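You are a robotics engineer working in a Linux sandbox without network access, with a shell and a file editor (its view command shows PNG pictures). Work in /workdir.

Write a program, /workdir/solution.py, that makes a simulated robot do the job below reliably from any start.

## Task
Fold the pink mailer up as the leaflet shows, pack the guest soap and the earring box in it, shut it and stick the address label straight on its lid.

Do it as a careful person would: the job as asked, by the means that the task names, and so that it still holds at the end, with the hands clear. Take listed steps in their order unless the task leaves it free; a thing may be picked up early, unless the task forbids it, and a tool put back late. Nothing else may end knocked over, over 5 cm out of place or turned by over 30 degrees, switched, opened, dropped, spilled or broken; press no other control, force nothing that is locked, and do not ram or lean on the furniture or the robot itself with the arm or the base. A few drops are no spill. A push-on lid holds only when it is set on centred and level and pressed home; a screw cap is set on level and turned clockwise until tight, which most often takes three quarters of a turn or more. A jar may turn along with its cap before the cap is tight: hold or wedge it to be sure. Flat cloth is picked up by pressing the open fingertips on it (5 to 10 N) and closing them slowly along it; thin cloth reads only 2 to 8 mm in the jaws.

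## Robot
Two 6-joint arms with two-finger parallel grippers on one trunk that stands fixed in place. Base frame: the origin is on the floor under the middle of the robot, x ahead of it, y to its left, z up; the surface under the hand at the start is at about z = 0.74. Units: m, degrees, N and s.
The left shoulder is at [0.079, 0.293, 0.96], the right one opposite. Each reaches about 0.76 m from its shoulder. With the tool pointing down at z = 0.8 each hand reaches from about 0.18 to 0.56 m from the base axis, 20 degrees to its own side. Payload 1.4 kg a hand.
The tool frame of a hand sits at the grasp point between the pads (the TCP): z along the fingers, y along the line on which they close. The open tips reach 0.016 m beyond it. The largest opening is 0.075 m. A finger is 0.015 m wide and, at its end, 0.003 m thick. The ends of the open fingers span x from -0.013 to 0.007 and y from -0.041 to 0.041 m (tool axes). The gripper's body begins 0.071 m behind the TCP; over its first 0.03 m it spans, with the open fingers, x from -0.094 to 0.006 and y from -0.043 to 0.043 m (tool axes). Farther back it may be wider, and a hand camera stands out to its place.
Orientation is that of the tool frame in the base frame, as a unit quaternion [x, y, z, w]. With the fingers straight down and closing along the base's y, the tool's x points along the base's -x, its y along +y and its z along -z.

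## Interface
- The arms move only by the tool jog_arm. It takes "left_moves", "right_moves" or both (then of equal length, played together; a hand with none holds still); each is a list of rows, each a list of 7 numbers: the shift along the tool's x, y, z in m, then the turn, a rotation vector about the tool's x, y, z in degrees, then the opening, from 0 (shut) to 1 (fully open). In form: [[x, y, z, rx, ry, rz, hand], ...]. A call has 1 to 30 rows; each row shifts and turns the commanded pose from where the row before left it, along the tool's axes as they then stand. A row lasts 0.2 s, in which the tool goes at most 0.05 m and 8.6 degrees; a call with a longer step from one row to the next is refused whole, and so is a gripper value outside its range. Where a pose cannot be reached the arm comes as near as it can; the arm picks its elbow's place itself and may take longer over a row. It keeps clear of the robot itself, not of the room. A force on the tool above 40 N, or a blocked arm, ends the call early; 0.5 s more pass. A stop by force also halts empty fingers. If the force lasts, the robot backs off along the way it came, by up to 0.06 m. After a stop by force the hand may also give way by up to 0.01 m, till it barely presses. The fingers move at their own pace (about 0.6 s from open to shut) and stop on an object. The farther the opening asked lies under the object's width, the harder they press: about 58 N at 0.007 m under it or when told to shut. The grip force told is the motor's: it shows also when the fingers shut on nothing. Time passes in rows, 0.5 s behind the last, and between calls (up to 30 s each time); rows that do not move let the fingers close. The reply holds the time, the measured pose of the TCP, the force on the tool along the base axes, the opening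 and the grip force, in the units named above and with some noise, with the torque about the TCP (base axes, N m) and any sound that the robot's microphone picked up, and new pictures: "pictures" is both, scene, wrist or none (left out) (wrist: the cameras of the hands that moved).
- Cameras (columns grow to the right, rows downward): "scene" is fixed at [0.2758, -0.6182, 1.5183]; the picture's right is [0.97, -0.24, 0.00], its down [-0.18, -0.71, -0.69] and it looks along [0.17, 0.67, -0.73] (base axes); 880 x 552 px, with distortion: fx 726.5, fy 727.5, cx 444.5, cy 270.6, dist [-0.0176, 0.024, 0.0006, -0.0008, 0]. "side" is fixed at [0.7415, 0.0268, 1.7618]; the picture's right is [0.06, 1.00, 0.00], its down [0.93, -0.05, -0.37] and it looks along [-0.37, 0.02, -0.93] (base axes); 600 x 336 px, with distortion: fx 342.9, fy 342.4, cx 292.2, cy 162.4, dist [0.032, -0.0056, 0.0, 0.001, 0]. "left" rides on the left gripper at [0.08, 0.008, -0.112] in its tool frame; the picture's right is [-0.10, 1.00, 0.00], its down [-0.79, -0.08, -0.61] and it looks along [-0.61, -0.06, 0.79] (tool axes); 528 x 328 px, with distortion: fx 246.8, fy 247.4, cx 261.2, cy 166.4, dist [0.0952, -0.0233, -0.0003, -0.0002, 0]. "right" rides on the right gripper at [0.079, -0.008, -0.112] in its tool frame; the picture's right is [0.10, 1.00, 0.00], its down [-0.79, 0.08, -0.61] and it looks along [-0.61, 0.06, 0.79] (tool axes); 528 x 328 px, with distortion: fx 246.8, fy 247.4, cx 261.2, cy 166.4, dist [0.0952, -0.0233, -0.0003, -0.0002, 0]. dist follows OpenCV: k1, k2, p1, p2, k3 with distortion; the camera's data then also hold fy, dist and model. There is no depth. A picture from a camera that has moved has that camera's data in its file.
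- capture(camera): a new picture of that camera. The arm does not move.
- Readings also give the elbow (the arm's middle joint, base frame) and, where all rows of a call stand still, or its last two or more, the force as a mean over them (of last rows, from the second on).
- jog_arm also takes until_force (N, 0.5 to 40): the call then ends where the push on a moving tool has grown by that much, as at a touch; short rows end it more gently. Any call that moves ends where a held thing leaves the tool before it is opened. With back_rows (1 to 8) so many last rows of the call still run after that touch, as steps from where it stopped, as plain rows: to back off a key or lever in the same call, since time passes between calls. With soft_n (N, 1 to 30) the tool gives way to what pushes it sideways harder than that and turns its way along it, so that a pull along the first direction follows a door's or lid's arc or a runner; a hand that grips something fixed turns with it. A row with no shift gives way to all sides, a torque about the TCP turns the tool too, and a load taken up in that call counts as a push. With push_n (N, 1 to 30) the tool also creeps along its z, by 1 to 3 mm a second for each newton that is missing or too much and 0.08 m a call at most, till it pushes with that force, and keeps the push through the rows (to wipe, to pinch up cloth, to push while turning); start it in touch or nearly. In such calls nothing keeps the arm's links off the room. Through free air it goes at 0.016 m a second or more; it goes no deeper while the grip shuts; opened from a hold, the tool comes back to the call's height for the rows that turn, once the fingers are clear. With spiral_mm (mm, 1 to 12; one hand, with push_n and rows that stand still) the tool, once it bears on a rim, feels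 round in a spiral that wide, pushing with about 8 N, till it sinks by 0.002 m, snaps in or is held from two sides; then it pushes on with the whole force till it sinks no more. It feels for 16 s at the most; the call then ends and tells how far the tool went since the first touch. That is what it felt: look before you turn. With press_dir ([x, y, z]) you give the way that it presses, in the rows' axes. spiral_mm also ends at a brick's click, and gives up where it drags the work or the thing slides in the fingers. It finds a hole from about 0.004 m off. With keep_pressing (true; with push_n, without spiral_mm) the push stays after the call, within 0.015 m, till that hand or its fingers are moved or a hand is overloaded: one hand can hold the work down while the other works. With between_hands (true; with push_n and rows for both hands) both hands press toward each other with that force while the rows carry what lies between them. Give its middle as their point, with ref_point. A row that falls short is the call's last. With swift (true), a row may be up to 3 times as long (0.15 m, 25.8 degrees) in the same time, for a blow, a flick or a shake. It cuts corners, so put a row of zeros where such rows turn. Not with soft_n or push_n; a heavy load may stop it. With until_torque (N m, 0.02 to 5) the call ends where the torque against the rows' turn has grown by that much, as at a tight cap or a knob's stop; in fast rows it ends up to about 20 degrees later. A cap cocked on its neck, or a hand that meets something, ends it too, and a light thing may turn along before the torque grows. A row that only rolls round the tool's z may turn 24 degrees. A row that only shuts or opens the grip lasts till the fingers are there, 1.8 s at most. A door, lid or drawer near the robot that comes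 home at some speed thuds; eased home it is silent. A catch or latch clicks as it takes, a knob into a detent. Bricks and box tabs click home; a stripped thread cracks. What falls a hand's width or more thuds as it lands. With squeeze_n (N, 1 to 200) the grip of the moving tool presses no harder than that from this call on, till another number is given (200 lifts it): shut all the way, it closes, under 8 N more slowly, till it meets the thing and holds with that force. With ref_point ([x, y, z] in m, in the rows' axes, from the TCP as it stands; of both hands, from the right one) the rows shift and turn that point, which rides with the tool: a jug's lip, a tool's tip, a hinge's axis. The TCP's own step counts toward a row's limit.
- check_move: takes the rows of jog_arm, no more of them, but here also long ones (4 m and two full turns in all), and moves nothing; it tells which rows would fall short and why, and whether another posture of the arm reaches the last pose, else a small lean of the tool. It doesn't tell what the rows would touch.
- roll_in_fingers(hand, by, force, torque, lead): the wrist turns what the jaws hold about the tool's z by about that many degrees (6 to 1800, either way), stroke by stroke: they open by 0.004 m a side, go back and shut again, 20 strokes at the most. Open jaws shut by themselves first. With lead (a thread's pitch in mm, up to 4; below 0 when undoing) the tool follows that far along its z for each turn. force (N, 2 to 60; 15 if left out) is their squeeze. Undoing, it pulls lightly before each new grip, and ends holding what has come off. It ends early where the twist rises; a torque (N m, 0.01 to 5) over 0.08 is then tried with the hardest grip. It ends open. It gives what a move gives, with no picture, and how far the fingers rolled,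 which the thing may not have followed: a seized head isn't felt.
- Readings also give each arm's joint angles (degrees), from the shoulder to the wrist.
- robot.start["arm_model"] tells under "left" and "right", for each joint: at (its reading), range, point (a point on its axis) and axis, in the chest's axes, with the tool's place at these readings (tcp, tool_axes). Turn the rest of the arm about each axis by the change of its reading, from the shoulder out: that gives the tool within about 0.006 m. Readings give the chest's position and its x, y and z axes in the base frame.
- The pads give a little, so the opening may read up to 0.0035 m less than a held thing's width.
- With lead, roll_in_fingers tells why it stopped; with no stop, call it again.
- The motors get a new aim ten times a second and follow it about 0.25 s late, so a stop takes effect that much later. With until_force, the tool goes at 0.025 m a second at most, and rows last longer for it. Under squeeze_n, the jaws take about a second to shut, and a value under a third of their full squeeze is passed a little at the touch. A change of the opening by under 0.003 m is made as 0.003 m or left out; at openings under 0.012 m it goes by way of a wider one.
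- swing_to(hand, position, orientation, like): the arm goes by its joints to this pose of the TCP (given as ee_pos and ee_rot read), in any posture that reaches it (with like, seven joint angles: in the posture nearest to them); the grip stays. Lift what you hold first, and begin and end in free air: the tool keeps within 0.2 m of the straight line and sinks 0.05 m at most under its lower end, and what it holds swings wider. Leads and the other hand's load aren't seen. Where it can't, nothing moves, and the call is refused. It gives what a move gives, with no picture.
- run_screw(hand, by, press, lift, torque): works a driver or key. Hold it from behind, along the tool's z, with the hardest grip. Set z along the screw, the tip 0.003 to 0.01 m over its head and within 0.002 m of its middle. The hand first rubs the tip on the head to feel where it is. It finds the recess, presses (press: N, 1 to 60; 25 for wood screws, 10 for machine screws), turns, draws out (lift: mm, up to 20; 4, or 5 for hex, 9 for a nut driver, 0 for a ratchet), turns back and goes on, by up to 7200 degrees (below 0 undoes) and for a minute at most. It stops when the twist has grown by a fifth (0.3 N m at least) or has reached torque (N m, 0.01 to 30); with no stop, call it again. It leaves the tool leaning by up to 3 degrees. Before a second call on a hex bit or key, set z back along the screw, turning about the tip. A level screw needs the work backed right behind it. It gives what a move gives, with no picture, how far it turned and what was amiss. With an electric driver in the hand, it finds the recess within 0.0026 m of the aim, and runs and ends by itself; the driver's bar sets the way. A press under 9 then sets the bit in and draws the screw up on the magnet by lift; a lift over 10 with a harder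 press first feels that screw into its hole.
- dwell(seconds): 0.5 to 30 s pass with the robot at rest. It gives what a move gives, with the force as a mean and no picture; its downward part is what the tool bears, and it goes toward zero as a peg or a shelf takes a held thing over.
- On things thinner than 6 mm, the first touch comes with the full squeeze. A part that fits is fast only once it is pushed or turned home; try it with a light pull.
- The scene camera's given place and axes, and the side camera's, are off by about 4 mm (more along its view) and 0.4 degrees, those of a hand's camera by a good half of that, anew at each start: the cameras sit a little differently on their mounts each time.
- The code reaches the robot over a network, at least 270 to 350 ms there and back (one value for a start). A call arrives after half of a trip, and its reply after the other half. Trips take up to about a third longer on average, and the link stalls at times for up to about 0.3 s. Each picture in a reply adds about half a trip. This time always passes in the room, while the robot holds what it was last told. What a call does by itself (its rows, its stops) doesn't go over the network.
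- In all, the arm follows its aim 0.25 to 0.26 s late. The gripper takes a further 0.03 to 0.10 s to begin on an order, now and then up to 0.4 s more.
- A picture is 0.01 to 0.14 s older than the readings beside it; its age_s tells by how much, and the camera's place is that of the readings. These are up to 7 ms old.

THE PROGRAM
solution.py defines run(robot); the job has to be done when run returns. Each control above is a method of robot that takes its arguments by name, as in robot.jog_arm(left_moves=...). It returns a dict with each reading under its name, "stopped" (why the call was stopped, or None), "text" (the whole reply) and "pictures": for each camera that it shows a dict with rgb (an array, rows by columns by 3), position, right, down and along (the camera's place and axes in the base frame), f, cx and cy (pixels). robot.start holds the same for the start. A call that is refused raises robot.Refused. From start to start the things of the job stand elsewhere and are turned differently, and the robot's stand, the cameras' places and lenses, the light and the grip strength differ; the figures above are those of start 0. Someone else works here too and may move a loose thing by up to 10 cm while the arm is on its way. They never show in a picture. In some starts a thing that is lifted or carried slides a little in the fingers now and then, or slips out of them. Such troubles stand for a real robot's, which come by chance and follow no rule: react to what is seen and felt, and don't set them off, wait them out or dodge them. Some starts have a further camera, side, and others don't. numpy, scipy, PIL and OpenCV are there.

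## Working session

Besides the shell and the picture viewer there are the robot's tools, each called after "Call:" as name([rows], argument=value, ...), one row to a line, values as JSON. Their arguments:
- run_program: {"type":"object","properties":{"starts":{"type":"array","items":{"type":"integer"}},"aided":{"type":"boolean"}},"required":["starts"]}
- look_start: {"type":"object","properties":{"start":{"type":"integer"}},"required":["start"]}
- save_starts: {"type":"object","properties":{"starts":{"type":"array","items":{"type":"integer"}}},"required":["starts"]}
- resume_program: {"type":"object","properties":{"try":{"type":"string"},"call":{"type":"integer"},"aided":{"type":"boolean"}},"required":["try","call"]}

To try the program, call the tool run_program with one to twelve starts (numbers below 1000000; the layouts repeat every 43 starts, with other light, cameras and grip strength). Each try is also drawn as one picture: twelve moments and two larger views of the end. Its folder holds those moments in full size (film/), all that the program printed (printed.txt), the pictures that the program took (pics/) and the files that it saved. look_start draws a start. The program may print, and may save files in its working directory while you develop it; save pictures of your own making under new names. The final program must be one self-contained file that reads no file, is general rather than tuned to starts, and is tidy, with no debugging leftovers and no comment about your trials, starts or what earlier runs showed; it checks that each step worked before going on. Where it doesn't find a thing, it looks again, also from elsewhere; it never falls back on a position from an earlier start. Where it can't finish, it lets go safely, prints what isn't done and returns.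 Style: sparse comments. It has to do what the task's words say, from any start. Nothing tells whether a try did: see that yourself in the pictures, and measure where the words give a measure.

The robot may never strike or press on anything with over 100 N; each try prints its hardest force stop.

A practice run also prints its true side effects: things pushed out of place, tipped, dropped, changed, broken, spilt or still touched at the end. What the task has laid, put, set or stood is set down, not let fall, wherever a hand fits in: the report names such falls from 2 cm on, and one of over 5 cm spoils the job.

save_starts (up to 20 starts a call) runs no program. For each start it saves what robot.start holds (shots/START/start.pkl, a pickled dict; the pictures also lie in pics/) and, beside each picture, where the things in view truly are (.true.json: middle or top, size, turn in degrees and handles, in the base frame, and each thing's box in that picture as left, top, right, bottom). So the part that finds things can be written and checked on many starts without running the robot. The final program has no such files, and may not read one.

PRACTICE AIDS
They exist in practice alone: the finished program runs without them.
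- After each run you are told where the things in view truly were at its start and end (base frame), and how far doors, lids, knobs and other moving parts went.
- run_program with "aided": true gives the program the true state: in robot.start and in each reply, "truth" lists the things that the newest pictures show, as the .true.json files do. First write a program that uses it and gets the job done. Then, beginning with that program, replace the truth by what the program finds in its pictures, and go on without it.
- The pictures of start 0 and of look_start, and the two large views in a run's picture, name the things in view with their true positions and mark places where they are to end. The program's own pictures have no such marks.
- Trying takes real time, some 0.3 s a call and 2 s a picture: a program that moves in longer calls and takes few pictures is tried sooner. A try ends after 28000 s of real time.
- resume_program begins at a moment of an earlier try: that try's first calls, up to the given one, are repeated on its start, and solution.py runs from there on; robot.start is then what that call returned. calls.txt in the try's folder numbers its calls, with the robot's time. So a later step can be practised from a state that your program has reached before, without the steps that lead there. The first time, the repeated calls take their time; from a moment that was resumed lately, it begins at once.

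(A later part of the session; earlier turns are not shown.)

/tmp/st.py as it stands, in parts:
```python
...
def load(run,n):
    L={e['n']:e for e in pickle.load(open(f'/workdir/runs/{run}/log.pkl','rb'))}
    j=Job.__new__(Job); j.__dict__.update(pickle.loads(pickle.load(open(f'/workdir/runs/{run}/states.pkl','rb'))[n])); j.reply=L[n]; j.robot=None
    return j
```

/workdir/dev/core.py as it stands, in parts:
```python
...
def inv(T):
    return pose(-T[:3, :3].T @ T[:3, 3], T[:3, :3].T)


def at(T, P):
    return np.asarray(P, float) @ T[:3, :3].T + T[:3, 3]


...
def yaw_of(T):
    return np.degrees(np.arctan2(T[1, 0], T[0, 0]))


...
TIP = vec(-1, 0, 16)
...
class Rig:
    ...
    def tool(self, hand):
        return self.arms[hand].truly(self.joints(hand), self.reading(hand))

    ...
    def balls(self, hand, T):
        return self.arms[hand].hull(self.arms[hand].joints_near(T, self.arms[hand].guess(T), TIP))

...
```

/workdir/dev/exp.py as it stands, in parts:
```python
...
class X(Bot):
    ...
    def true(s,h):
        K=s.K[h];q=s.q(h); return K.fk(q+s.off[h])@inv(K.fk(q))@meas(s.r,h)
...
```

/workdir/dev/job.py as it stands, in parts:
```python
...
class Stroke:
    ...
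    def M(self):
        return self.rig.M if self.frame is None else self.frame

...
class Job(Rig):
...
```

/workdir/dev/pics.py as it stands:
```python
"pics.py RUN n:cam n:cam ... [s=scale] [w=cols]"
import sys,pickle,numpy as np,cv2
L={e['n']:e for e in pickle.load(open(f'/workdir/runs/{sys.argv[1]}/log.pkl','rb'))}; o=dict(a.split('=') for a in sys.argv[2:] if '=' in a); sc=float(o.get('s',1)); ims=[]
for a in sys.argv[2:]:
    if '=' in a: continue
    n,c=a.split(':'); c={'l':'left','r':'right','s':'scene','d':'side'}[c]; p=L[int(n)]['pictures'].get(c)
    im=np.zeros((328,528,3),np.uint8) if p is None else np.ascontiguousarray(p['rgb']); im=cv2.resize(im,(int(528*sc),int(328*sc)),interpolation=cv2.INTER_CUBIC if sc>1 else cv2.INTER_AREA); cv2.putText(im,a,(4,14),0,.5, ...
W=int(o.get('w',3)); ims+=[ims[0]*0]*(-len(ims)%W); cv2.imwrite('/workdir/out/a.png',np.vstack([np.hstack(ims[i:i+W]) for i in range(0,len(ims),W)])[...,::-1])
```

View /workdir/out/a292.png

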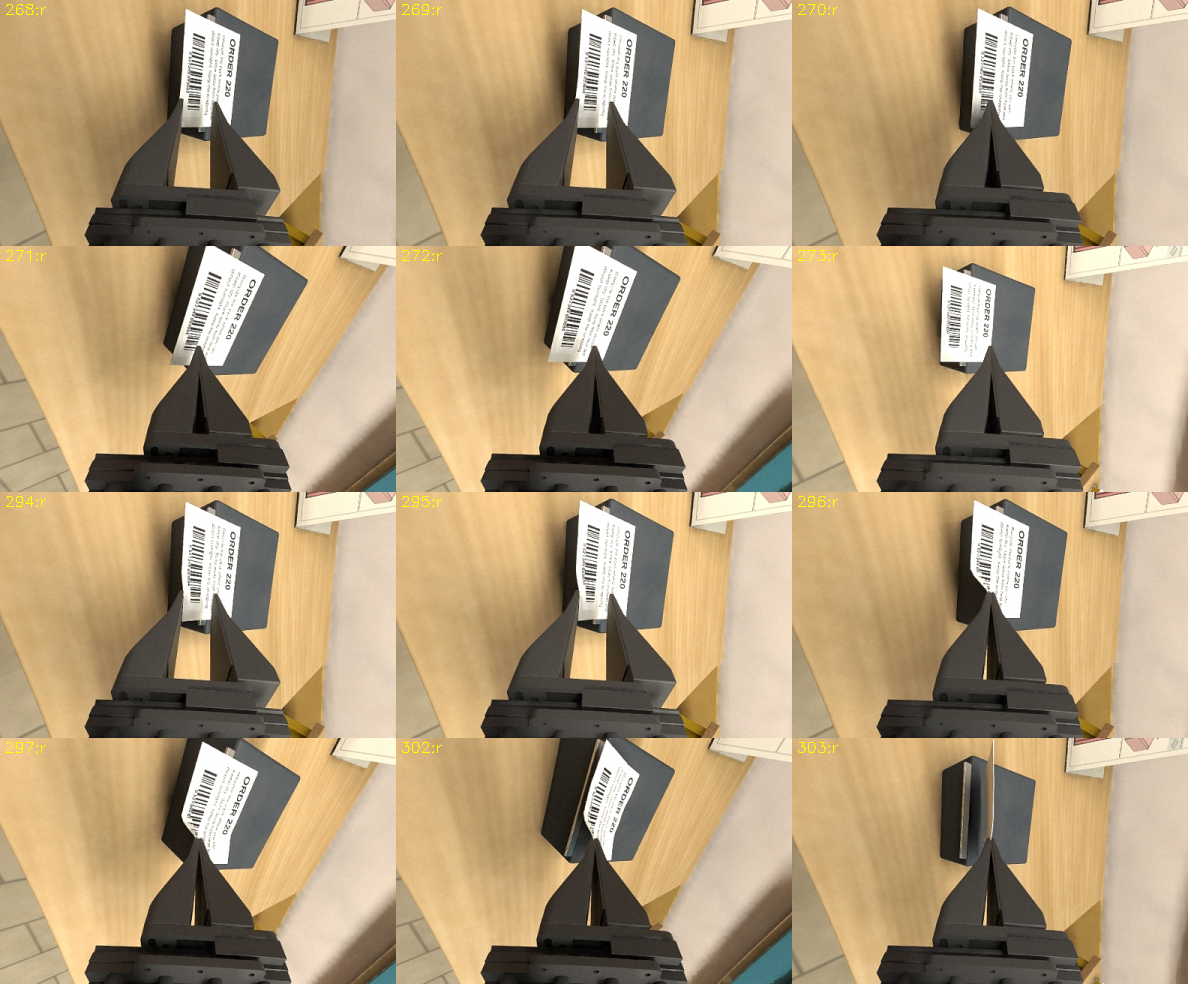

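View /workdir/out/a.png

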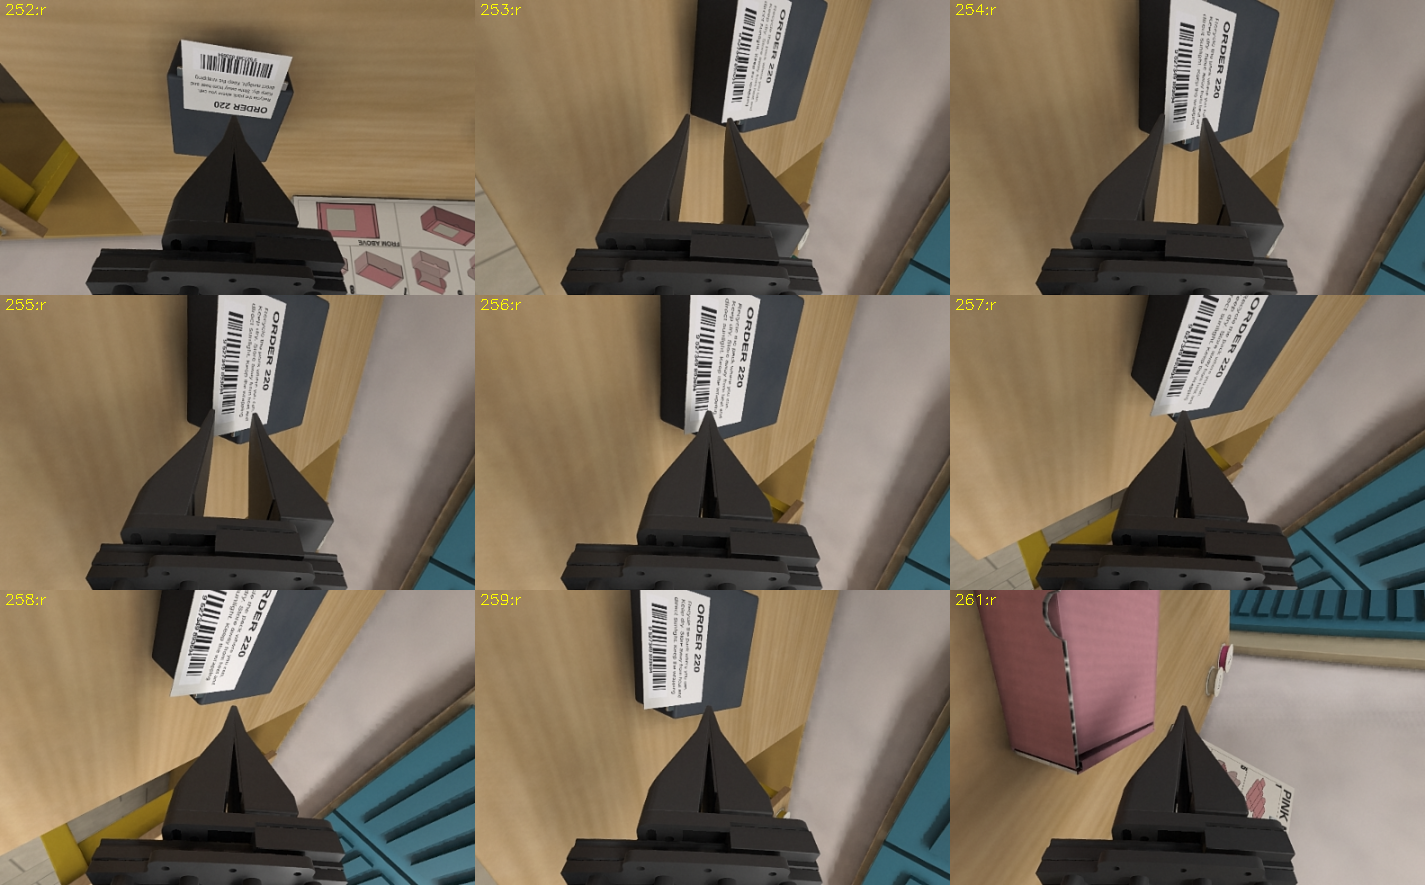

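```bash
cd /workdir; for s in 266 276; do python3 dev/show.py 066_start$s 'take_label|lay_label|watch:250|smooth' | sed 's/soap([^)]*) //; s/box([^)]*) //' | awk '/take_label/{p=1} p' | sed -E 's/ [A-Z][A-Za-z]*=-?[0-9]+//g' | cut -c1-200 | head -42; grep -E "label fit" runs/066_start$s/log.txt; done; python3 - <<'E'
import json
for t in json.load(open('/workdir/shots/20/pics/000_scene.true.json')) if 0 else []: pass
import glob
f=sorted(glob.glob('/workdir/shots/20/**/*.true.json',recursive=True))[0]
d=json.load(open(f)); d=d if isinstance(d,list) else d.get('things',d)
for t in d:
    if 'label' in t['name']: print(t)
E
```

```text
351 1036s take_label:1354 l[-334 111 170] F[2 3 0] w75 r[216 -414 136] F[3 1 1] w0 M(12,14,-0)  | find label 0.89 [3 3 1]
352 1040s take_label:1362 r[155 -400 78] F[1 -1 2] w24 M(12,14,-0) 
353 1042s take_label:1363 r[183 -416 76] F[-1 0 -1] w24 M(12,14,-0) 
354 1044s take_label:1366 r[184 -413 76] F[-1 1 -3] w24 M(12,14,-0) 
355 1046s take_label:1368 r[186 -413 84] F[-8 3 4] w0 M(12,14,-0) label(213,-427,82,-65,t0) 
356 1050s take_label:1369 r[189 -417 85] F[-1 4 -1] w0 M(12,14,-0) label(207,-438,78,-75,t61) 
357 1052s take_label:1371 r[196 -418 99] F[0 1 -3] w0 M(12,14,-0) label(224,-431,92,-61,t15) 
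358 1055s take_label:1374 r[184 -413 129] F[2 -3 0] w0 M(12,14,-0) label(205,-430,110,-70,t44) 
359 1059s lay_label:1381 l[-234 87 197] F[-3 -4 -1] w0 M(12,14,-0) 
360 1063s watch:250 r[-4 -22 118] F[2 -3 3] w0 M(12,14,-0) label(20,-5,104,-3,t30) 
362 1065s lay_label:1385 r[-3 -21 88] F[1 -4 4] w0 M(14,15,1) label(24,-2,78,-1,t25) 
363 1067s lay_label:1386 r[-2 -20 86] F[1 -6 10] w0 M(15,17,-0) label(25,-3,78,-4,t24) 
364 1070s lay_label:1390 l[23 23 106] F[3 1 1] w0 M(15,17,-0) 
365 1073s lay_label:1391 l[21 20 67] F[-4 -2 7] w0 M(15,17,-0) label(23,-3,82,-3,t51) 
366 1075s lay_label:1392 r[-3 -19 89] F[-1 -1 7] w9 M(15,17,-0) label(23,0,81,-3,t61) 
367 1077s lay_label:1394 r[-27 -38 84] F[0 6 1] w10 M(15,17,-0) label(24,-9,63,-3,t3) 
368 1079s lay_label:1396 l[24 22 89] F[0 -1 -2] w0 M(15,17,-0) label(24,-10,62,-3,t3) 
369 1082s lay_label:1397 l[-331 104 171] F[2 4 1] w75 M(15,17,-0,t1) 
370 1084s lay_label:1398 r[-37 -50 105] F[-2 4 -3] w10 M(15,17,-0) 
372 1091s smooth_label:1401 r[208 -291 167] F[4 2 1] w75 M(12,14,-0) 
373 1099s smooth_label:1408 l[48 -3 67] F[4 2 3] w0 M(12,13,-0) label(22,-14,61,-3,t3) 
374 1106s smooth_label:1408 l[-4 2 76] F[1 -1 -2] w0 M(12,13,-0) 
375 1109s smooth_label:1408 l[26 3 115] F[-1 0 -3] w0 M(12,13,-0) 
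   label fit [  1.7 -14.4  -3.8] true [  1.9 -13.   -3.3]
   label fit [  1.7 -14.4  -3.8] true [  1.9 -13.   -3.3]
284 900s take_label:1354 l[-334 -102 175] F[0 3 1] w75 r[438 -39 137] F[-3 -5 -1] w0 M(-11,1,2)  | find label 0.89 [8 3 0]
TROUBLE the label is not where it was ['apply_label:1420', 'take_label:1359']
286 910s take_label:1354 l[-331 -101 174] F[-1 4 0] w75 r[463 -63 139] F[-2 -4 0] w0 M(-11,1,2) | find label 0.88 [7 3 0]
287 915s take_label:1362 r[405 -76 78] F[-1 0 3] w24 M(-11,1,2) 
288 917s take_label:1363 r[434 -60 79] F[1 -3 2] w24 M(-11,1,2) 
289 919s take_label:1366 r[434 -58 79] F[-1 -2 3] w24 M(-11,1,2) 
290 921s take_label:1368 r[434 -59 83] F[-10 -6 9] w0 M(-11,1,2) label(460,-54,82,-35,t0) feeder(489,-14,37,-35,t0) 
291 924s take_label:1369 r[436 -59 88] F[-5 -3 5] w0 M(-11,1,2) label(463,-55,87,-35,t0) 
292 927s take_label:1371 r[439 -42 106] F[0 1 -2] w0 M(-11,1,2) label(465,-35,96,-31,t19) 
293 929s take_label:1374 r[431 -55 133] F[1 -3 0] w0 M(-11,1,2) label(455,-56,111,-38,t44) 
294 933s lay_label:1381 l[-241 -71 200] F[1 -4 -1] w0 M(-11,1,2) label(455,-56,112,-38,t44) 
295 937s watch:250 r[-5 -17 119] F[0 0 2] w0 M(-11,1,2) label(18,5,103,-1,t31) 
297 940s lay_label:1385 r[-6 -18 86] F[1 -1 2] w0 M(-13,-2,2) label(19,8,76,1,t20) 
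298 942s lay_label:1386 r[-5 -19 71] F[2 -2 3] w0 M(-13,-2,2) label(20,9,68,2,t3) 
299 945s lay_label:1390 l[22 21 104] F[5 8 0] w0 M(-13,-2,2) 
300 948s lay_label:1391 l[22 20 71] F[0 2 13] w0 M(-13,-2,2) label(20,9,66,2,t3) 
301 950s lay_label:1392 r[-5 -18 72] F[0 0 -1] w10 M(-13,-2,2) label(20,9,65,2,t3) 
302 952s lay_label:1394 r[-14 -48 72] F[-2 3 -4] w10 M(-13,-2,2) label(20,8,64,2,t3) 
303 954s lay_label:1396 l[24 25 90] F[3 8 0] w0 M(-13,-2,2) label(20,8,63,2,t3) 
304 958s lay_label:1397 l[-334 -108 175] F[0 0 -1] w74 M(-13,-2,2) 
305 959s lay_label:1398 r[-19 -62 101] F[0 0 -2] w10 M(-13,-2,2) 
307 966s smooth_label:1401 r[335 -106 166] F[1 3 1] w75 M(-12,0,2) 
308 974s smooth_label:1408 l[46 -1 68] F[-1 -1 14] w0 M(-12,0,2) 
309 981s smooth_label:1408 l[18 0 68] F[-3 -4 11] w0 M(-12,0,2) 
310 983s smooth_label:1408 l[21 4 117] F[0 0 -2] w0 M(-12,0,2) 
   label fit [ 2.6 11.7  3. ] true [ 1.4 11.   1.9]
   label fit [ 2.6 11.7  3. ] true [ 1.4 11.   1.9]
   label fit [ 2.6 11.7  2.8] true [ 1.8 10.9  1.8]
   label fit [ 2.6 11.7  2.8] true [ 1.8 10.9  1.8]
{'name': 'address label', 'centre': [0.61, -0.24, 0.815], 'size': [0.09, 0.066, 0.0], 'yaw': -64.0, 'tilt': 0, 'foot_top_z': [0.815, 0.816], 'box': [3, 241, 70, 279]}
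```

```bash
cd /workdir; for d in runs/06[3-6]_start*; do [ -f $d/log.txt ] && echo $(basename $d) $(grep -E "label fit" $d/log.txt | tail -1); done; cat /tmp/lb.py | head -30
```

```text
063_start216
063_start217 label fit [-0.2 -2.9 -1.8] true [-1.1 1.8 0.5]
063_start218
063_start223
063_start224 label fit [-0.3 -3.2 -4.5] true [ 2.5 2.5 -1.1]
065_start218
066_start259 label fit [ 1.8 -2.1 -0.9] true [-0.2 1.1 1. ]
066_start260 label fit [ 1.1 -2.4 -0.3] true [1.7 2.2 0. ]
066_start261 label fit [ 1.6 -4.1 1.7] true [ 2.7 -2.5 -0.8]
066_start266 label fit [ 1.7 -14.4 -3.8] true [ 1.9 -13. -3.3]
066_start267 label fit [-1.3 -5.5 -1.1] true [ 2. 1.2 -0.6]
066_start268 label fit [ 2.9 -1. 0.9] true [ 4.7 -2.1 -0.5]
066_start272 label fit [-0. 0.9 -0.5] true [ 1.4 1.1 -0.3]
066_start274 label fit None true [ 228.5 -388.1 -58.5]
066_start276 label fit [ 2.6 11.7 2.8] true [ 1.8 10.9 1.8]
066_start281 label fit [-1.2 -8.4 -1. ] true [-1.1 1. -0.2]
066_start288 label fit [ 0.9 -0.2 -3.6] true [ 3.2 0.9 -1.1]
066_start292 label fit [ 0.7 1.4 -0.5] true [ 2.6 5.2 -1.2]
import sys,pickle,glob; sys.path.insert(0,'/workdir/dev')
from first import *
for d in sorted(sum((glob.glob(f'/workdir/runs/{a}*') for a in sys.argv[1:]),[])):
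    try: L=pickle.load(open(f'{d}/log.pkl','rb')); S=pickle.load(open(f'{d}/states.pkl','rb'))
    except: continue
    out=[]
    for e in L:
        if not e['tag'].startswith('take_label') or 'right_moves' not in e.get('kw',{}): continue
        st=pickle.loads(S[e['n']]); j=Job.__new__(Job); j.__dict__.update(st); j.reply=e
        arm=j.arms['right']; z=at(j.tool('right'),TIP)[2]-TABLE; a=at(arm.truly(arm.solve(j.aim['right'],j.joints('right')),j.aim['right']),TIP)[2]-TABLE
        if z>120 and not out: continue
        if j.width('right')>10: 
            if out and out[-1]!='|': out.append('|')
            continue
        t,A,O=truth_of(e) if e.get('truth') else (0,0,{})
        lab=[x for x in e.get('truth') or [] if 'label' in x.get('name','') and 'feeder' not in x.get('name','') and 'goal' not in x.get('name','')]
        out.append(f"{z:.0f}/{a:.0f}(F{e['right_contact_force'][2]:.0f}"+(f",t{lab[0].get('tilt',0):.0f}" if lab else '')+")")
    if out: print(d[-12:],' '.join(out))
```

```bash
cd /workdir; python3 - <<'E'
import json,glob,pickle
for f in sorted(glob.glob('/workdir/shots/20/**/*.true.json',recursive=True))[:2]:
    d=json.load(open(f)); d=d if isinstance(d,list) else d.get('things',d)
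    for t in d:
        if not t['name'].startswith('pink mailer ') or 'now' not in t: print(t)
    print()
L=pickle.load(open('runs/066_start276/log.pkl','rb'))
for t in L[-1].get('truth') or []:
    if 'now' not in t: print(t)
E
python3 dev/pics.py 066_start266 360:r 362:r 363:r 365:l 366:r 367:r 364:l 368:l 361:l s=0.9; ls runs/066_start266/film
```

```text
{'name': 'pink mailer', 'centre': [0.438, 0.045, 0.741], 'size': [0.186, 0.103, 0.003], 'yaw': -86.0, 'tilt': 0, 'foot_top_z': [0.74, 0.743], 'box': [95, 94, 232, 174]}
{'name': 'guest soap', 'centre': [0.679, 0.22, 0.749], 'size': [0.07, 0.045, 0.018], 'yaw': 51.0, 'tilt': 0, 'foot_top_z': [0.74, 0.758], 'box': [268, 212, 308, 241]}
{'name': 'pink mailer inside', 'top': [0.442, 0.046, 0.743], 'size': [0.142, 0.076], 'yaw': -86.0}
{'name': 'earring box', 'centre': [0.375, 0.306, 0.749], 'size': [0.05, 0.05, 0.018], 'yaw': -77.0, 'tilt': 0, 'foot_top_z': [0.74, 0.758], 'box': [306, 49, 353, 101]}
{'name': 'address label', 'centre': [0.61, -0.24, 0.815], 'size': [0.09, 0.066, 0.0], 'yaw': -64.0, 'tilt': 0, 'foot_top_z': [0.815, 0.816], 'box': [3, 241, 70, 279]}

{'name': 'pink mailer', 'centre': [0.438, 0.045, 0.741], 'size': [0.186, 0.103, 0.003], 'yaw': -86.0, 'tilt': 0, 'foot_top_z': [0.74, 0.743], 'box': [244, 137, 363, 189]}
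{'name': 'guest soap', 'centre': [0.679, 0.22, 0.749], 'size': [0.07, 0.045, 0.018], 'yaw': 51.0, 'tilt': 0, 'foot_top_z': [0.74, 0.758]}
{'name': 'pink mailer inside', 'top': [0.442, 0.046, 0.743], 'size': [0.142, 0.076], 'yaw': -86.0}
{'name': 'earring box', 'centre': [0.375, 0.306, 0.749], 'size': [0.05, 0.05, 0.018], 'yaw': -77.0, 'tilt': 0, 'foot_top_z': [0.74, 0.758], 'box': [446, 132, 503, 167]}
{'name': 'address label', 'centre': [0.61, -0.24, 0.815], 'size': [0.09, 0.066, 0.0], 'yaw': -64.0, 'tilt': 0, 'foot_top_z': [0.815, 0.816]}

{'name': 'pink mailer', 'centre': [0.455, 0.014, 0.741], 'size': [0.186, 0.103, 0.003], 'yaw': -88.0, 'tilt': 0, 'foot_top_z': [0.74, 0.743]}
{'name': 'guest soap', 'centre': [0.446, 0.046, 0.752], 'size': [0.07, 0.045, 0.018], 'yaw': 2.0, 'tilt': 0, 'foot_top_z': [0.743, 0.761]}
{'name': 'pink mailer inside', 'top': [0.459, 0.014, 0.743], 'size': [0.142, 0.076], 'yaw': -88.0}
{'name': 'earring box', 'centre': [0.448, -0.014, 0.752], 'size': [0.05, 0.05, 0.018], 'yaw': -90.0, 'tilt': 0, 'foot_top_z': [0.743, 0.761]}
{'name': 'address label', 'centre': [0.465, -0.008, 0.803], 'size': [0.09, 0.066, 0.0], 'yaw': -86.0, 'tilt': 3, 'foot_top_z': [0.801, 0.806]}
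00_0s.png
01_33s.png
02_83s.png
03_123s.png
04_174s.png
05_252s.png
06_389s.png
07_550s.png
08_690s.png
09_807s.png
10_999s.png
11_1115s.png
```

View /workdir/out/a.png

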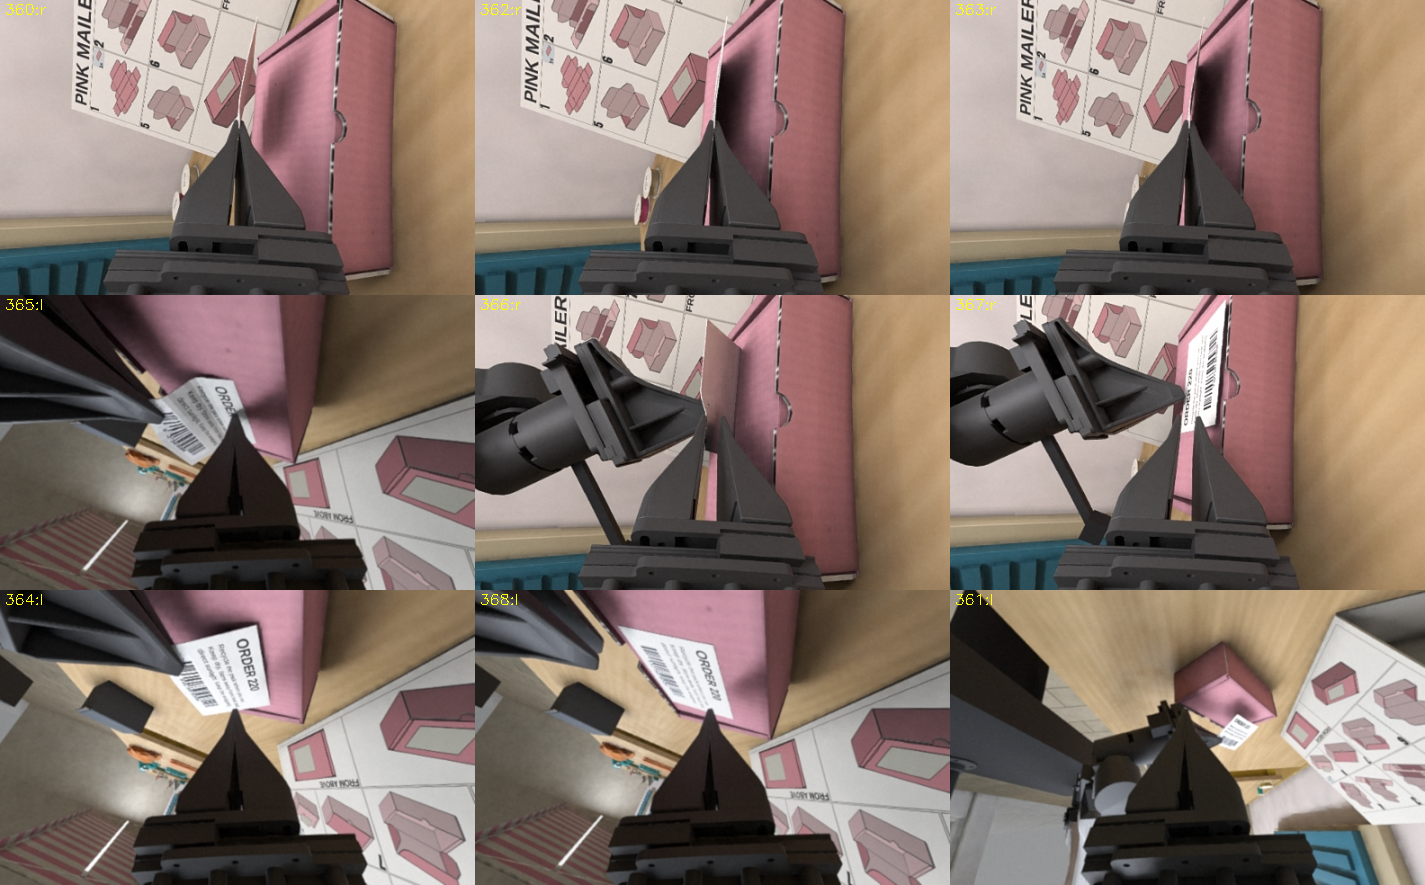

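```bash
cd /workdir; cat /tmp/st.py; grep -n "def balls" -A22 dev/core.py; grep -n "BALLS\|^HAND\|^HULL" dev/core.py | head; cat > /tmp/lay.py <<'E'
import sys,pickle,glob; sys.path.insert(0,'/workdir/dev')
from first import *
for d in sorted(sum((glob.glob(f'/workdir/runs/{a}*') for a in sys.argv[1:]),[])):
    try: L=pickle.load(open(f'{d}/log.pkl','rb')); S=pickle.load(open(f'{d}/states.pkl','rb'))
    except: continue
    E=[e for e in L if e['tag'].startswith('lay_label') and 'right_moves' in e.get('kw',{})]
    if len(E)<2: continue
    e=E[1]; st=pickle.loads(S[e['n']]); j=Job.__new__(Job); j.__dict__.update(st); j.reply=e
    T=inv(j.M)@j.tool('right'); R=T[:3,:3]
    body=np.array([(x,y,z) for x in np.linspace(-94,6,11) for y in(-43,43) for z in(-71,-86,-101)]); P=at(T,body); over=(abs(P[:,0])<95)&(abs(P[:,1])<54)
    c,r=j.balls('right',j.tool('right')); q=at(inv(j.M),c); 
    print(d[-12:],'tip',at(T,TIP).round(),'slope',round(np.degrees(np.arcsin(-R[2,2]))),'turn',round(np.degrees(np.arctan2(-R[0,2],R[1,2]))),'x',R[:,0].round(1),'body over',P[over,2].min().round() if over.any() else None,'nearY',P[:,1].max().round(),'lowest ball',(q[:,2]-r).min().round(),'F',e['right_contact_force'],'M',j.M[:2,3].round(),round(yaw_of(j.M)),np.round(e['right_joint angles']))
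E
python3 /tmp/lay.py 059 06
```

```text
import sys; sys.path.insert(0,'/workdir/dev')
from first import *
def load(run,n):
    L={e['n']:e for e in pickle.load(open(f'/workdir/runs/{run}/log.pkl','rb'))}
    j=Job.__new__(Job); j.__dict__.update(pickle.loads(pickle.load(open(f'/workdir/runs/{run}/states.pkl','rb'))[n])); j.reply=L[n]; j.robot=None
    return j
794:    def balls(self, hand, T):
795-        return self.arms[hand].hull(self.arms[hand].joints_near(T, self.arms[hand].guess(T), TIP))
796-
797-    def apart(self, left, right):
798-        """The clearance between the arms with their tools at these poses."""
799-        (a, ra), (b, rb) = self.balls("left", left), self.balls("right", right)
800-        return (np.linalg.norm(a[:, None] - b, axis=2) - ra[:, None] - rb).min()
801-
802-    def eased(self, hand, T, most=40):
803-        """T, with the fingers leaning away from or toward the shoulder as far as is needed to reach it."""
804-        tip = at(T, TIP)
805-        outward = unit((tip - self.arms[hand].points[0]) * (1, 1, 0))
806-        for lean in sorted(range(-most, most + 1, 4), key=lambda a: abs(a - 1)):
807-            leant = about(tip, np.cross(outward, Z) * lean) @ T
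808-            if self.reaches(hand, leant):
809-                return leant
810-        raise Unreachable("a place is out of reach")
811-
812-    def plumb(self, hand, T):
813-        """T, eased so that the tip is under the wrist, where a drag on it neither lifts it nor digs it in."""
814-        arm, T = self.arms[hand], self.eased(hand, T)
815-        tip = at(T, TIP)
816-        link, outward = tip - arm.chain(arm.solve(T))[1][3], unit((tip - arm.points[0]) * (1, 1, 0))
12:HANDS = ("left", "right")
059_start183 tip [ 49. -17.  86.] slope 24 turn 0 x [-1. -0. -0.] body over None nearY -78.0 lowest ball 71.0 F [-0.8, -0.5, 2.8] M [498.   3.] -94 [ 42.  37.   0. 135. -47. 131. 112.]
059_start185 tip [-13. -15.  89.] slope 23 turn 0 x [1. 0. 0.] body over None nearY -78.0 lowest ball 62.0 F [-1.7, -1.6, 3.4] M [452.  42.] -91 [ 60.  51.   0.  99.  -9. 142. -53.]
059_start187 tip [ 52. -15.  88.] slope 23 turn 0 x [-1.  0.  0.] body over None nearY -78.0 lowest ball 97.0 F [-2.5, -0.6, 1.5] M [412.   8.] -27 [ 17.  40.   0. 126. -48.  46.  70.]
059_start189 tip [ -6. -15.  92.] slope 22 turn -17 x [ 1.  -0.2  0.1] body over None nearY -52.0 lowest ball 68.0 F [-2.9, -3.3, 1.8] M [453.   4.] -74 [ 56.  45.   0. 113. -24. 142. -64.]
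059_start190 tip [ -5. -19.  89.] slope 20 turn -32 x [ 0.9 -0.5  0.2] body over 149.0 nearY -29.0 lowest ball 70.0 F [-1.9, -4.2, 1.5] M [451.   3.] -76 [ 63.  53.   0.  92.   5. 156. -40.]
059_start191 tip [ 52. -16.  85.] slope 23 turn 0 x [-1. -0. -0.] body over None nearY -78.0 lowest ball 86.0 F [-2.6, -0.8, 3.0] M [500.   2.] -91 [ 40.  37.   0. 136. -56. 127. 109.]
059_start192 tip [ 49. -15.  86.] slope 24 turn 0 x [-1. -0. -0.] body over None nearY -77.0 lowest ball 75.0 F [-2.1, -2.1, 3.0] M [500.   2.] -96 [ 42.  37.   0. 133. -46. 134. 115.]
059_start194 tip [-13. -16.  87.] slope 23 turn 0 x [1. 0. 0.] body over None nearY -79.0 lowest ball 89.0 F [-1.7, -3.5, 2.4] M [451.  44.] -90 [ 63.  49.   0. 101. -18. 145. -56.]
060_start184 tip [ 51. -23.  91.] slope 20 turn 33 x [-0.9 -0.5  0.2] body over None nearY -31.0 lowest ball 72.0 F [-1.7, -1.0, 2.9] M [419.   6.] -57 [ 13.  41.   0. 132. -52.  40.  74.]
060_start186 tip [ 48. -20.  91.] slope 22 turn 17 x [-1.  -0.3  0.1] body over None nearY -57.0 lowest ball 83.0 F [-2.7, -0.2, 3.6] M [412.   3.] -41 [ 15.  39.   0. 129. -46.  44.  73.]
060_start187 tip [ 52. -20.  89.] slope 22 turn 17 x [-1.  -0.2  0.1] body over None nearY -57.0 lowest ball 89.0 F [-1.8, 0.2, 3.2] M [412.   5.] -42 [ 14.  39.   0. 129. -49.  41.  73.]
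060_start192 tip [ 53. -17.  89.] slope 23 turn 1 x [-1. -0.  0.] body over None nearY -80.0 lowest ball 76.0 F [-2.3, -1.5, 2.8] M [421.  13.] -35 [ 17.  39.   0. 130. -49.  57.  76.]
060_start193 tip [ 50. -18.  90.] slope 23 turn 1 x [-1. -0.  0.] body over None nearY -80.0 lowest ball 87.0 F [-0.6, -0.4, 2.5] M [410.   5.] -27 [ 17.  39.   0. 128. -44.  47.  70.]
060_start196 tip [ -4. -19.  90.] slope 20 turn -32 x [ 0.9 -0.4  0.2] body over 149.0 nearY -29.0 lowest ball 65.0 F [-1.8, -3.8, 2.4] M [452.   5.] -73 [ 60.  52.   0.  96.  -1. 155. -48.]
060_start197 tip [ -4. -18.  93.] slope 23 turn 0 x [ 1. -0.  0.] body over None nearY -81.0 lowest ball 84.0 F [-2.2, -3.4, 2.2] M [459.  48.] -89 [ 61.  49.   0. 101. -18. 144. -55.]
060_start198 tip [ 53. -17.  84.] slope 23 turn 1 x [-1. -0.  0.] body over None nearY -78.0 lowest ball 88.0 F [-3.0, -0.6, 2.4] M [417.   6.] -29 [ 16.  41.   0. 126. -48.  48.  72.]
060_start199 tip [ -5. -18.  89.] slope 22 turn -16 x [ 1.  -0.2  0.1] body over None nearY -56.0 lowest ball 83.0 F [-1.0, -1.5, 2.5] M [449.  51.] -77 [ 64.  51.   0.  98. -15. 150. -54.]
060_start200 tip [ 50. -21.  87.] slope 20 turn 32 x [-0.9 -0.5  0.2] body over None nearY -30.0 lowest ball 62.0 F [-1.9, -1.4, 3.7] M [420.   7.] -55 [ 12.  43.   0. 130. -51.  42.  80.]
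061_start201 tip [ 50. -21.  90.] slope 20 turn 32 x [-0.9 -0.5  0.2] body over None nearY -30.0 lowest ball 73.0 F [-2.9, -0.4, 3.6] M [419.   4.] -55 [ 12.  41.   0. 132. -52.  38.  77.]
061_start202 tip [ 53. -17.  90.] slope 23 turn 1 x [-1. -0.  0.] body over None nearY -79.0 lowest ball 77.0 F [-2.1, -0.8, 2.7] M [419.   6.] -36 [ 15.  39.   0. 132. -51.  55.  73.]
061_start203 tip [ -2. -19.  92.] slope 22 turn -17 x [ 1.  -0.2  0.1] body over None nearY -57.0 lowest ball 78.0 F [-0.1, -0.2, 1.7] M [450.   6.] -89 [ 63.  51.   0.  94.   6. 155. -39.]
061_start204 tip [ -9. -19.  90.] slope 31 turn 0 x [1. 0. 0.] body over None nearY -71.0 lowest ball 91.0 F [0.5, 0.0, 1.5] M [417.   5.] -96 [ 64.  42.   0. 104.   1. 143. -37.]
061_start206 tip [ -3. -23.  90.] slope 16 turn -47 x [ 0.7 -0.6  0.3] body over 144.0 nearY -2.0 lowest ball 50.0 F [-1.7, -3.5, 2.9] M [452.   2.] -61 [ 60.  55.   0.  95.  -1. 160. -52.]
061_start207 tip [ 52. -19.  89.] slope 23 turn 16 x [-1.  -0.2  0.1] body over None nearY -57.0 lowest ball 77.0 F [-1.4, -1.2, 3.1] M [413.   7.] -42 [ 15.  39.   0. 131. -47.  45.  69.]
061_start208 tip [ 62.  11. 151.] slope 45 turn -22 x [ 1.  -0.2  0.2] body over 221.0 nearY -1.0 lowest ball 150.0 F [-2.7, -4.5, 0.0] M [435.  -0.] -97 [ 51.  39.   0.  84.  45. 135. -31.]
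061_start209 tip [ -8. -20.  87.] slope 24 turn 1 x [1. 0. 0.] body over None nearY -82.0 lowest ball 85.0 F [-1.9, -3.5, 3.0] M [455.   2.] -91 [ 60.  44.   0. 112. -26. 142. -57.]
061_start210 tip [ -7. -18.  91.] slope 20 turn -32 x [ 0.9 -0.4  0.2] body over 152.0 nearY -28.0 lowest ball 70.0 F [-2.0, -2.3, 1.9] M [456.   7.] -74 [ 60.  53.   0.  93.   0. 153. -44.]
061_start211 tip [ 50. -20.  90.] slope 22 turn 17 x [-1.  -0.2  0.1] body over None nearY -58.0 lowest ball 65.0 F [-0.6, -1.1, 3.1] M [417.   8.] -40 [ 12.  41.   0. 126. -38.  42.  68.]
061_start212 tip [ 51. -20.  88.] slope 22 turn 17 x [-1.  -0.2  0.1] body over None nearY -57.0 lowest ball 82.0 F [-1.9, -1.9, 2.3] M [416.   3.] -41 [ 13.  40.   0. 128. -47.  44.  69.]
063_start217 tip [ 49. -21.  72.] slope 22 turn 17 x [-1.  -0.3  0.1] body over None nearY -58.0 lowest ball 63.0 F [-2.5, -0.8, 3.2] M [418.   8.] -39 [ 13.  44.   0. 124. -44.  38.  66.]
063_start224 tip [ 54. -17.  75.] slope 24 turn 0 x [-1. -0.  0.] body over None nearY -80.0 lowest ball 71.0 F [-3.8, -1.6, 1.8] M [421.  11.] -28 [ 15.  44.   0. 123. -45.  47.  67.]
066_start259 tip [ -2. -18.  78.] slope 22 turn -16 x [ 1.  -0.2  0.1] body over None nearY -57.0 lowest ball 50.0 F [-1.4, -3.2, 2.0] M [452.   5.] -75 [ 58.  49.   0. 112. -24. 144. -63.]
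066_start260 tip [ 50. -20.  77.] slope 22 turn 17 x [-1.  -0.2  0.1] body over None nearY -58.0 lowest ball 67.0 F [-0.8, -0.7, 2.1] M [415.   2.] -41 [ 12.  42.   0. 128. -48.  40.  69.]
066_start261 tip [ -7. -19.  76.] slope 23 turn 0 x [1. 0. 0.] body over None nearY -83.0 lowest ball 80.0 F [-1.1, -5.0, 1.6] M [431. 105.] -92 [ 69.  59.   0.  80.  -2. 150. -43.]
066_start266 tip [ -3. -20.  86.] slope 14 turn -48 x [ 0.7 -0.7  0.2] body over 137.0 nearY 1.0 lowest ball 60.0 F [-4.2, -4.2, 10.0] M [461.   5.] -54 [ 60.  54.   0. 106. -36. 157. -68.]
066_start267 tip [ 55. -19.  76.] slope 23 turn 0 x [-1.  0.  0.] body over None nearY -81.0 lowest ball 72.0 F [-2.8, -0.7, 2.4] M [419.  10.] -31 [ 15.  43.   0. 127. -50.  50.  70.]
066_start268 tip [ 54. -19.  73.] slope 23 turn 1 x [-1. -0.  0.] body over None nearY -81.0 lowest ball 69.0 F [-2.9, -1.3, 2.8] M [418.   6.] -30 [ 17.  42.   0. 127. -50.  50.  66.]
066_start272 tip [ 48. -20.  75.] slope 22 turn 17 x [-1.  -0.3  0.1] body over None nearY -57.0 lowest ball 66.0 F [-2.8, -1.3, 2.7] M [414.   3.] -40 [ 15.  43.   0. 126. -48.  43.  72.]
066_start274 tip [ 51. -17.  77.] slope 23 turn 16 x [-1.  -0.2  0.1] body over None nearY -55.0 lowest ball 53.0 F [-2.8, -0.5, 2.7] M [418.  13.] -38 [ 13.  46.   0. 122. -38.  40.  67.]
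066_start276 tip [ -5. -19.  71.] slope 23 turn -16 x [ 1.  -0.2  0.1] body over None nearY -58.0 lowest ball 66.0 F [-1.9, -1.7, 2.6] M [457.   1.] -90 [ 61.  53.   0.  94.  -1. 152. -38.]
066_start281 tip [ 49. -19.  76.] slope 22 turn 16 x [-1.  -0.2  0.1] body over None nearY -57.0 lowest ball 62.0 F [-2.5, -1.4, 2.7] M [414.   7.] -42 [ 13.  43.   0. 129. -48.  41.  72.]
066_start288 tip [ 55. -21.  79.] slope 23 turn 1 x [-1. -0.  0.] body over None nearY -82.0 lowest ball 66.0 F [-1.9, -0.4, 2.0] M [418.   8.] -27 [ 13.  44.   0. 123. -42.  45.  65.]
066_start292 tip [ 50. -21.  74.] slope 20 turn 32 x [-0.9 -0.5  0.2] body over None nearY -30.0 lowest ball 49.0 F [-0.9, -1.0, 2.5] M [418.   9.] -58 [ 12.  46.   0. 131. -56.  42.  77.]
```

```bash
cd /workdir; cat /tmp/lp.py; cat /tmp/all.sh; cat dev/dry.py; sed -n 90,136p dev/harness.py | cut -c1-260; grep -n "def reaches" -A14 dev/core.py; grep -n "def facing" -A8 dev/core.py
```

```text
import sys,pickle,glob; sys.path.insert(0,'/workdir/dev')
from first import *
import job_ctx24a
seen=set()
for d in sorted(sum((glob.glob(f'/workdir/runs/{a}*') for a in sys.argv[1:]),[])):
    n=int(d.split('start')[1])%43
    if n in seen: continue
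    L=pickle.load(open(f'{d}/log.pkl','rb')); S=pickle.load(open(f'{d}/states.pkl','rb'))
    es=[e for e in L if e['tag'].startswith('press_lid')] or [e for e in L if e['tag'].startswith('fold_tuck')]
    if not es: continue
    seen.add(n); e=es[-1]; out=[]
    for C in (job_ctx24a.Job,):
        j=C.__new__(C); j.__dict__.update(pickle.loads(S[e['n']])); j.reply=e; t=time.time()
        try:
            a,b,M=j.label_plan(); pitch=lambda R:np.degrees(np.arcsin(abs(R[1,1]))).round()
            out.append(f"p{pitch(a):.0f} s{pitch(b):.0f} turn{-np.degrees(np.arcsin(a[0,2])):.0f} side{-np.sign(a[0,0]):.0f} M{M[:2,3].round()}{yaw_of(M)+90:.0f} {time.time()-t:.0f}s")
        except Trouble as x: out.append(str(x))
    print(n,*out,sep=' | ')
print(sorted(seen))
cd /workdir; export OMP_NUM_THREADS=1
for n in "$@"; do python3 dev/dry.py $n > /tmp/dry_$n.txt 2>&1; done
import sys,os; sys.path.insert(0,'/workdir/dev'); sys.path.insert(0,'/workdir')
import solution, harness
for n in sys.argv[1:]:
    os.makedirs(f'/tmp/d_start{n}',exist_ok=True); os.chdir(f'/tmp/d_start{n}')
    f=harness.Fake(int(n),getattr(solution,'RESS',{}).get(int(n))); solution.run(f); print(n,'calls',f.n,'sim time',round(f.r['clock']))
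        out.append(' '.join(f"{short(n)}={v:.0f}" for n,v in sorted(A.items())))
        if r.get('stopped'): out.append('STOP '+r['stopped'][11:75])
        for key,v in r.items():
            if 'reach' in key or 'heard' in key or 'sound' in key or 'hits' in key or 'microphone' in key: out.append(f'!! {key[:22]}: {str(v)[:150]}')
        s.say(*out); s.log.append(dict({**s.last,'pictures':{}},**r,n=s.n,tag=tag,M=Mj,wall=time.time()-s.t0,kw=k,A=dict(s.A)))
    def close(s):
        s.snap(); s.say('wall',round(time.time()-s.t0)); pickle.dump(s.log,open('log.pkl','wb')); pickle.dump(s.states,open('states.pkl','wb')); pickle.dump(s.sights,open('sights.pkl','wb'))
def runjob(robot,cls,script,resume=None):
    p=Proxy(robot,resume[1] if resume else 0)
    if resume:
        j=cls.__new__(cls); j.__dict__.update(pickle.loads(pickle.load(open(f'/workdir/runs/{resume[0]}/states.pkl','rb'))[resume[1]])); j.robot=p; j.reply=robot.start
        if 'left_ee_pos' not in j.reply: j.reply=p.last=[e for e in pickle.load(open(f'/workdir/runs/{resume[0]}/log.pkl','rb')) if e['n']==resume[1]][0]
    else: j=cls(p)
    p.job=j
    if isinstance(robot,Fake): robot.proxy=p
    try: script(j)
    except Exception:
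        p.say(traceback.format_exc()[-900:])
        if isinstance(robot,Fake): traceback.print_exc()
    p.close()
class Fake:
    "arms follow the rows exactly; reports reach and arm-arm clearance"
    class Refused(Exception): pass
    worst=(999,); warn=24
    def __init__(s,start,resume=None):
        st,T=common.load(start%43); s.start=dict(st); s.pics=st['pictures']; rig=Rig(s); s.arms=rig.arms; s.T=dict(rig.aim); s.n=0
        if resume:
            s.start=dict([e for e in pickle.load(open(f'/workdir/runs/{resume[0]}/log.pkl','rb')) if e['n']==resume[1]][0]); s.n=resume[1]
            S=pickle.loads(pickle.load(open(f'/workdir/runs/{resume[0]}/states.pkl','rb'))[resume[1]]); s.T=dict(S['aim']); s.arms=S['arms']
        s.r={k:v for k,v in s.start.items() if k.startswith(HANDS) and 'reach' not in k}; s.r.update(clock=0,pictures={},stopped=None); s.trace=[]
    def jog_arm(s,**k):
        r=dict(s.r); s.n+=1; n=max(len(k.get(h+'_moves',[])) for h in HANDS); q={h:np.array(r[h+'_joint angles'])[Arm.JOINTS] for h in HANDS}; worst=(999,); assert 0<n<=30
        for i in range(n):
            for h in HANDS:
                if h+'_moves' not in k: continue
                row=np.array(k[h+'_moves'][i]); assert np.linalg.norm(row[:3])<=0.05 and (np.linalg.norm(row[3:6])<=8.6),row
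                s.T[h]=s.T[h]@nudge(row[:6]*[1000,1000,1000,1,1,1]); r[h+'_width']=row[6]*0.075
                try: q[h]=s.arms[h].joints_for(s.T[h],q[h],-0.3) if not s.arms[h].error.any() else s.arms[h].solve(s.T[h],q[h])
                except Unreachable: print('SHORT',s.n,i,h,q[h])
            gap={h:r[h+'_width']*1000 for h in HANDS}; worst=min(worst,clearance(s.arms,q,gap)+(i,),room_gap(s.arms,q,gap,getattr(getattr(s,'proxy',None),'job',None))+(i,)); s.trace.append((s.n,dict(q),gap))
        s.worst=min(s.worst,worst)
        if worst[0]<s.warn: print("call",getattr(getattr(s,"proxy",None),"n",s.n-1)+1,'clearance',worst)
        for h in HANDS: r[h+'_joint angles']=np.insert(q[h],2,0); r[h+'_ee_pos']=s.T[h][:3,3]/1000; r[h+'_ee_rot']=Rotation.from_matrix(s.T[h][:3,:3]).as_quat()
        r['clock']+=0.2*n+0.9; s.r=r; return r
    def capture(s,camera): return {'pictures':{camera:s.pics.get(camera,s.pics['scene'])}}
    def dwell(s,seconds): return s.r
    def swing_to(s,**k): return s.r
782:    def reaches(self, hand, *poses, room=5, margin=3):
783-        arm = self.arms[hand]
784-        try:
785-            for T in poses:
786-                q = arm.joints_for(T, margin=margin)
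787-                arm.solve(pose(8 * unit(T[:3, 3] - arm.points[1])) @ T, q)
788-                if arm.room(q) < room or q[2] > 148:
789-                    return False
790-        except Unreachable:
791-            return False
792-        return True
793-
794-    def balls(self, hand, T):
795-        return self.arms[hand].hull(self.arms[hand].joints_near(T, self.arms[hand].guess(T), TIP))
796-
731:def facing(point, body):
732-    """Tool axes with the fingers along point and the gripper's body, opposite its camera, toward body."""
733-    z = unit(point)
734-    x = unit(z * (z @ body) - body)
735-    return np.c_[x, np.cross(z, x), z]
736-
737-
738-def leaning(*tilts):
739-    """The fingers' direction: down, tilted by each (direction, angle)."""
```

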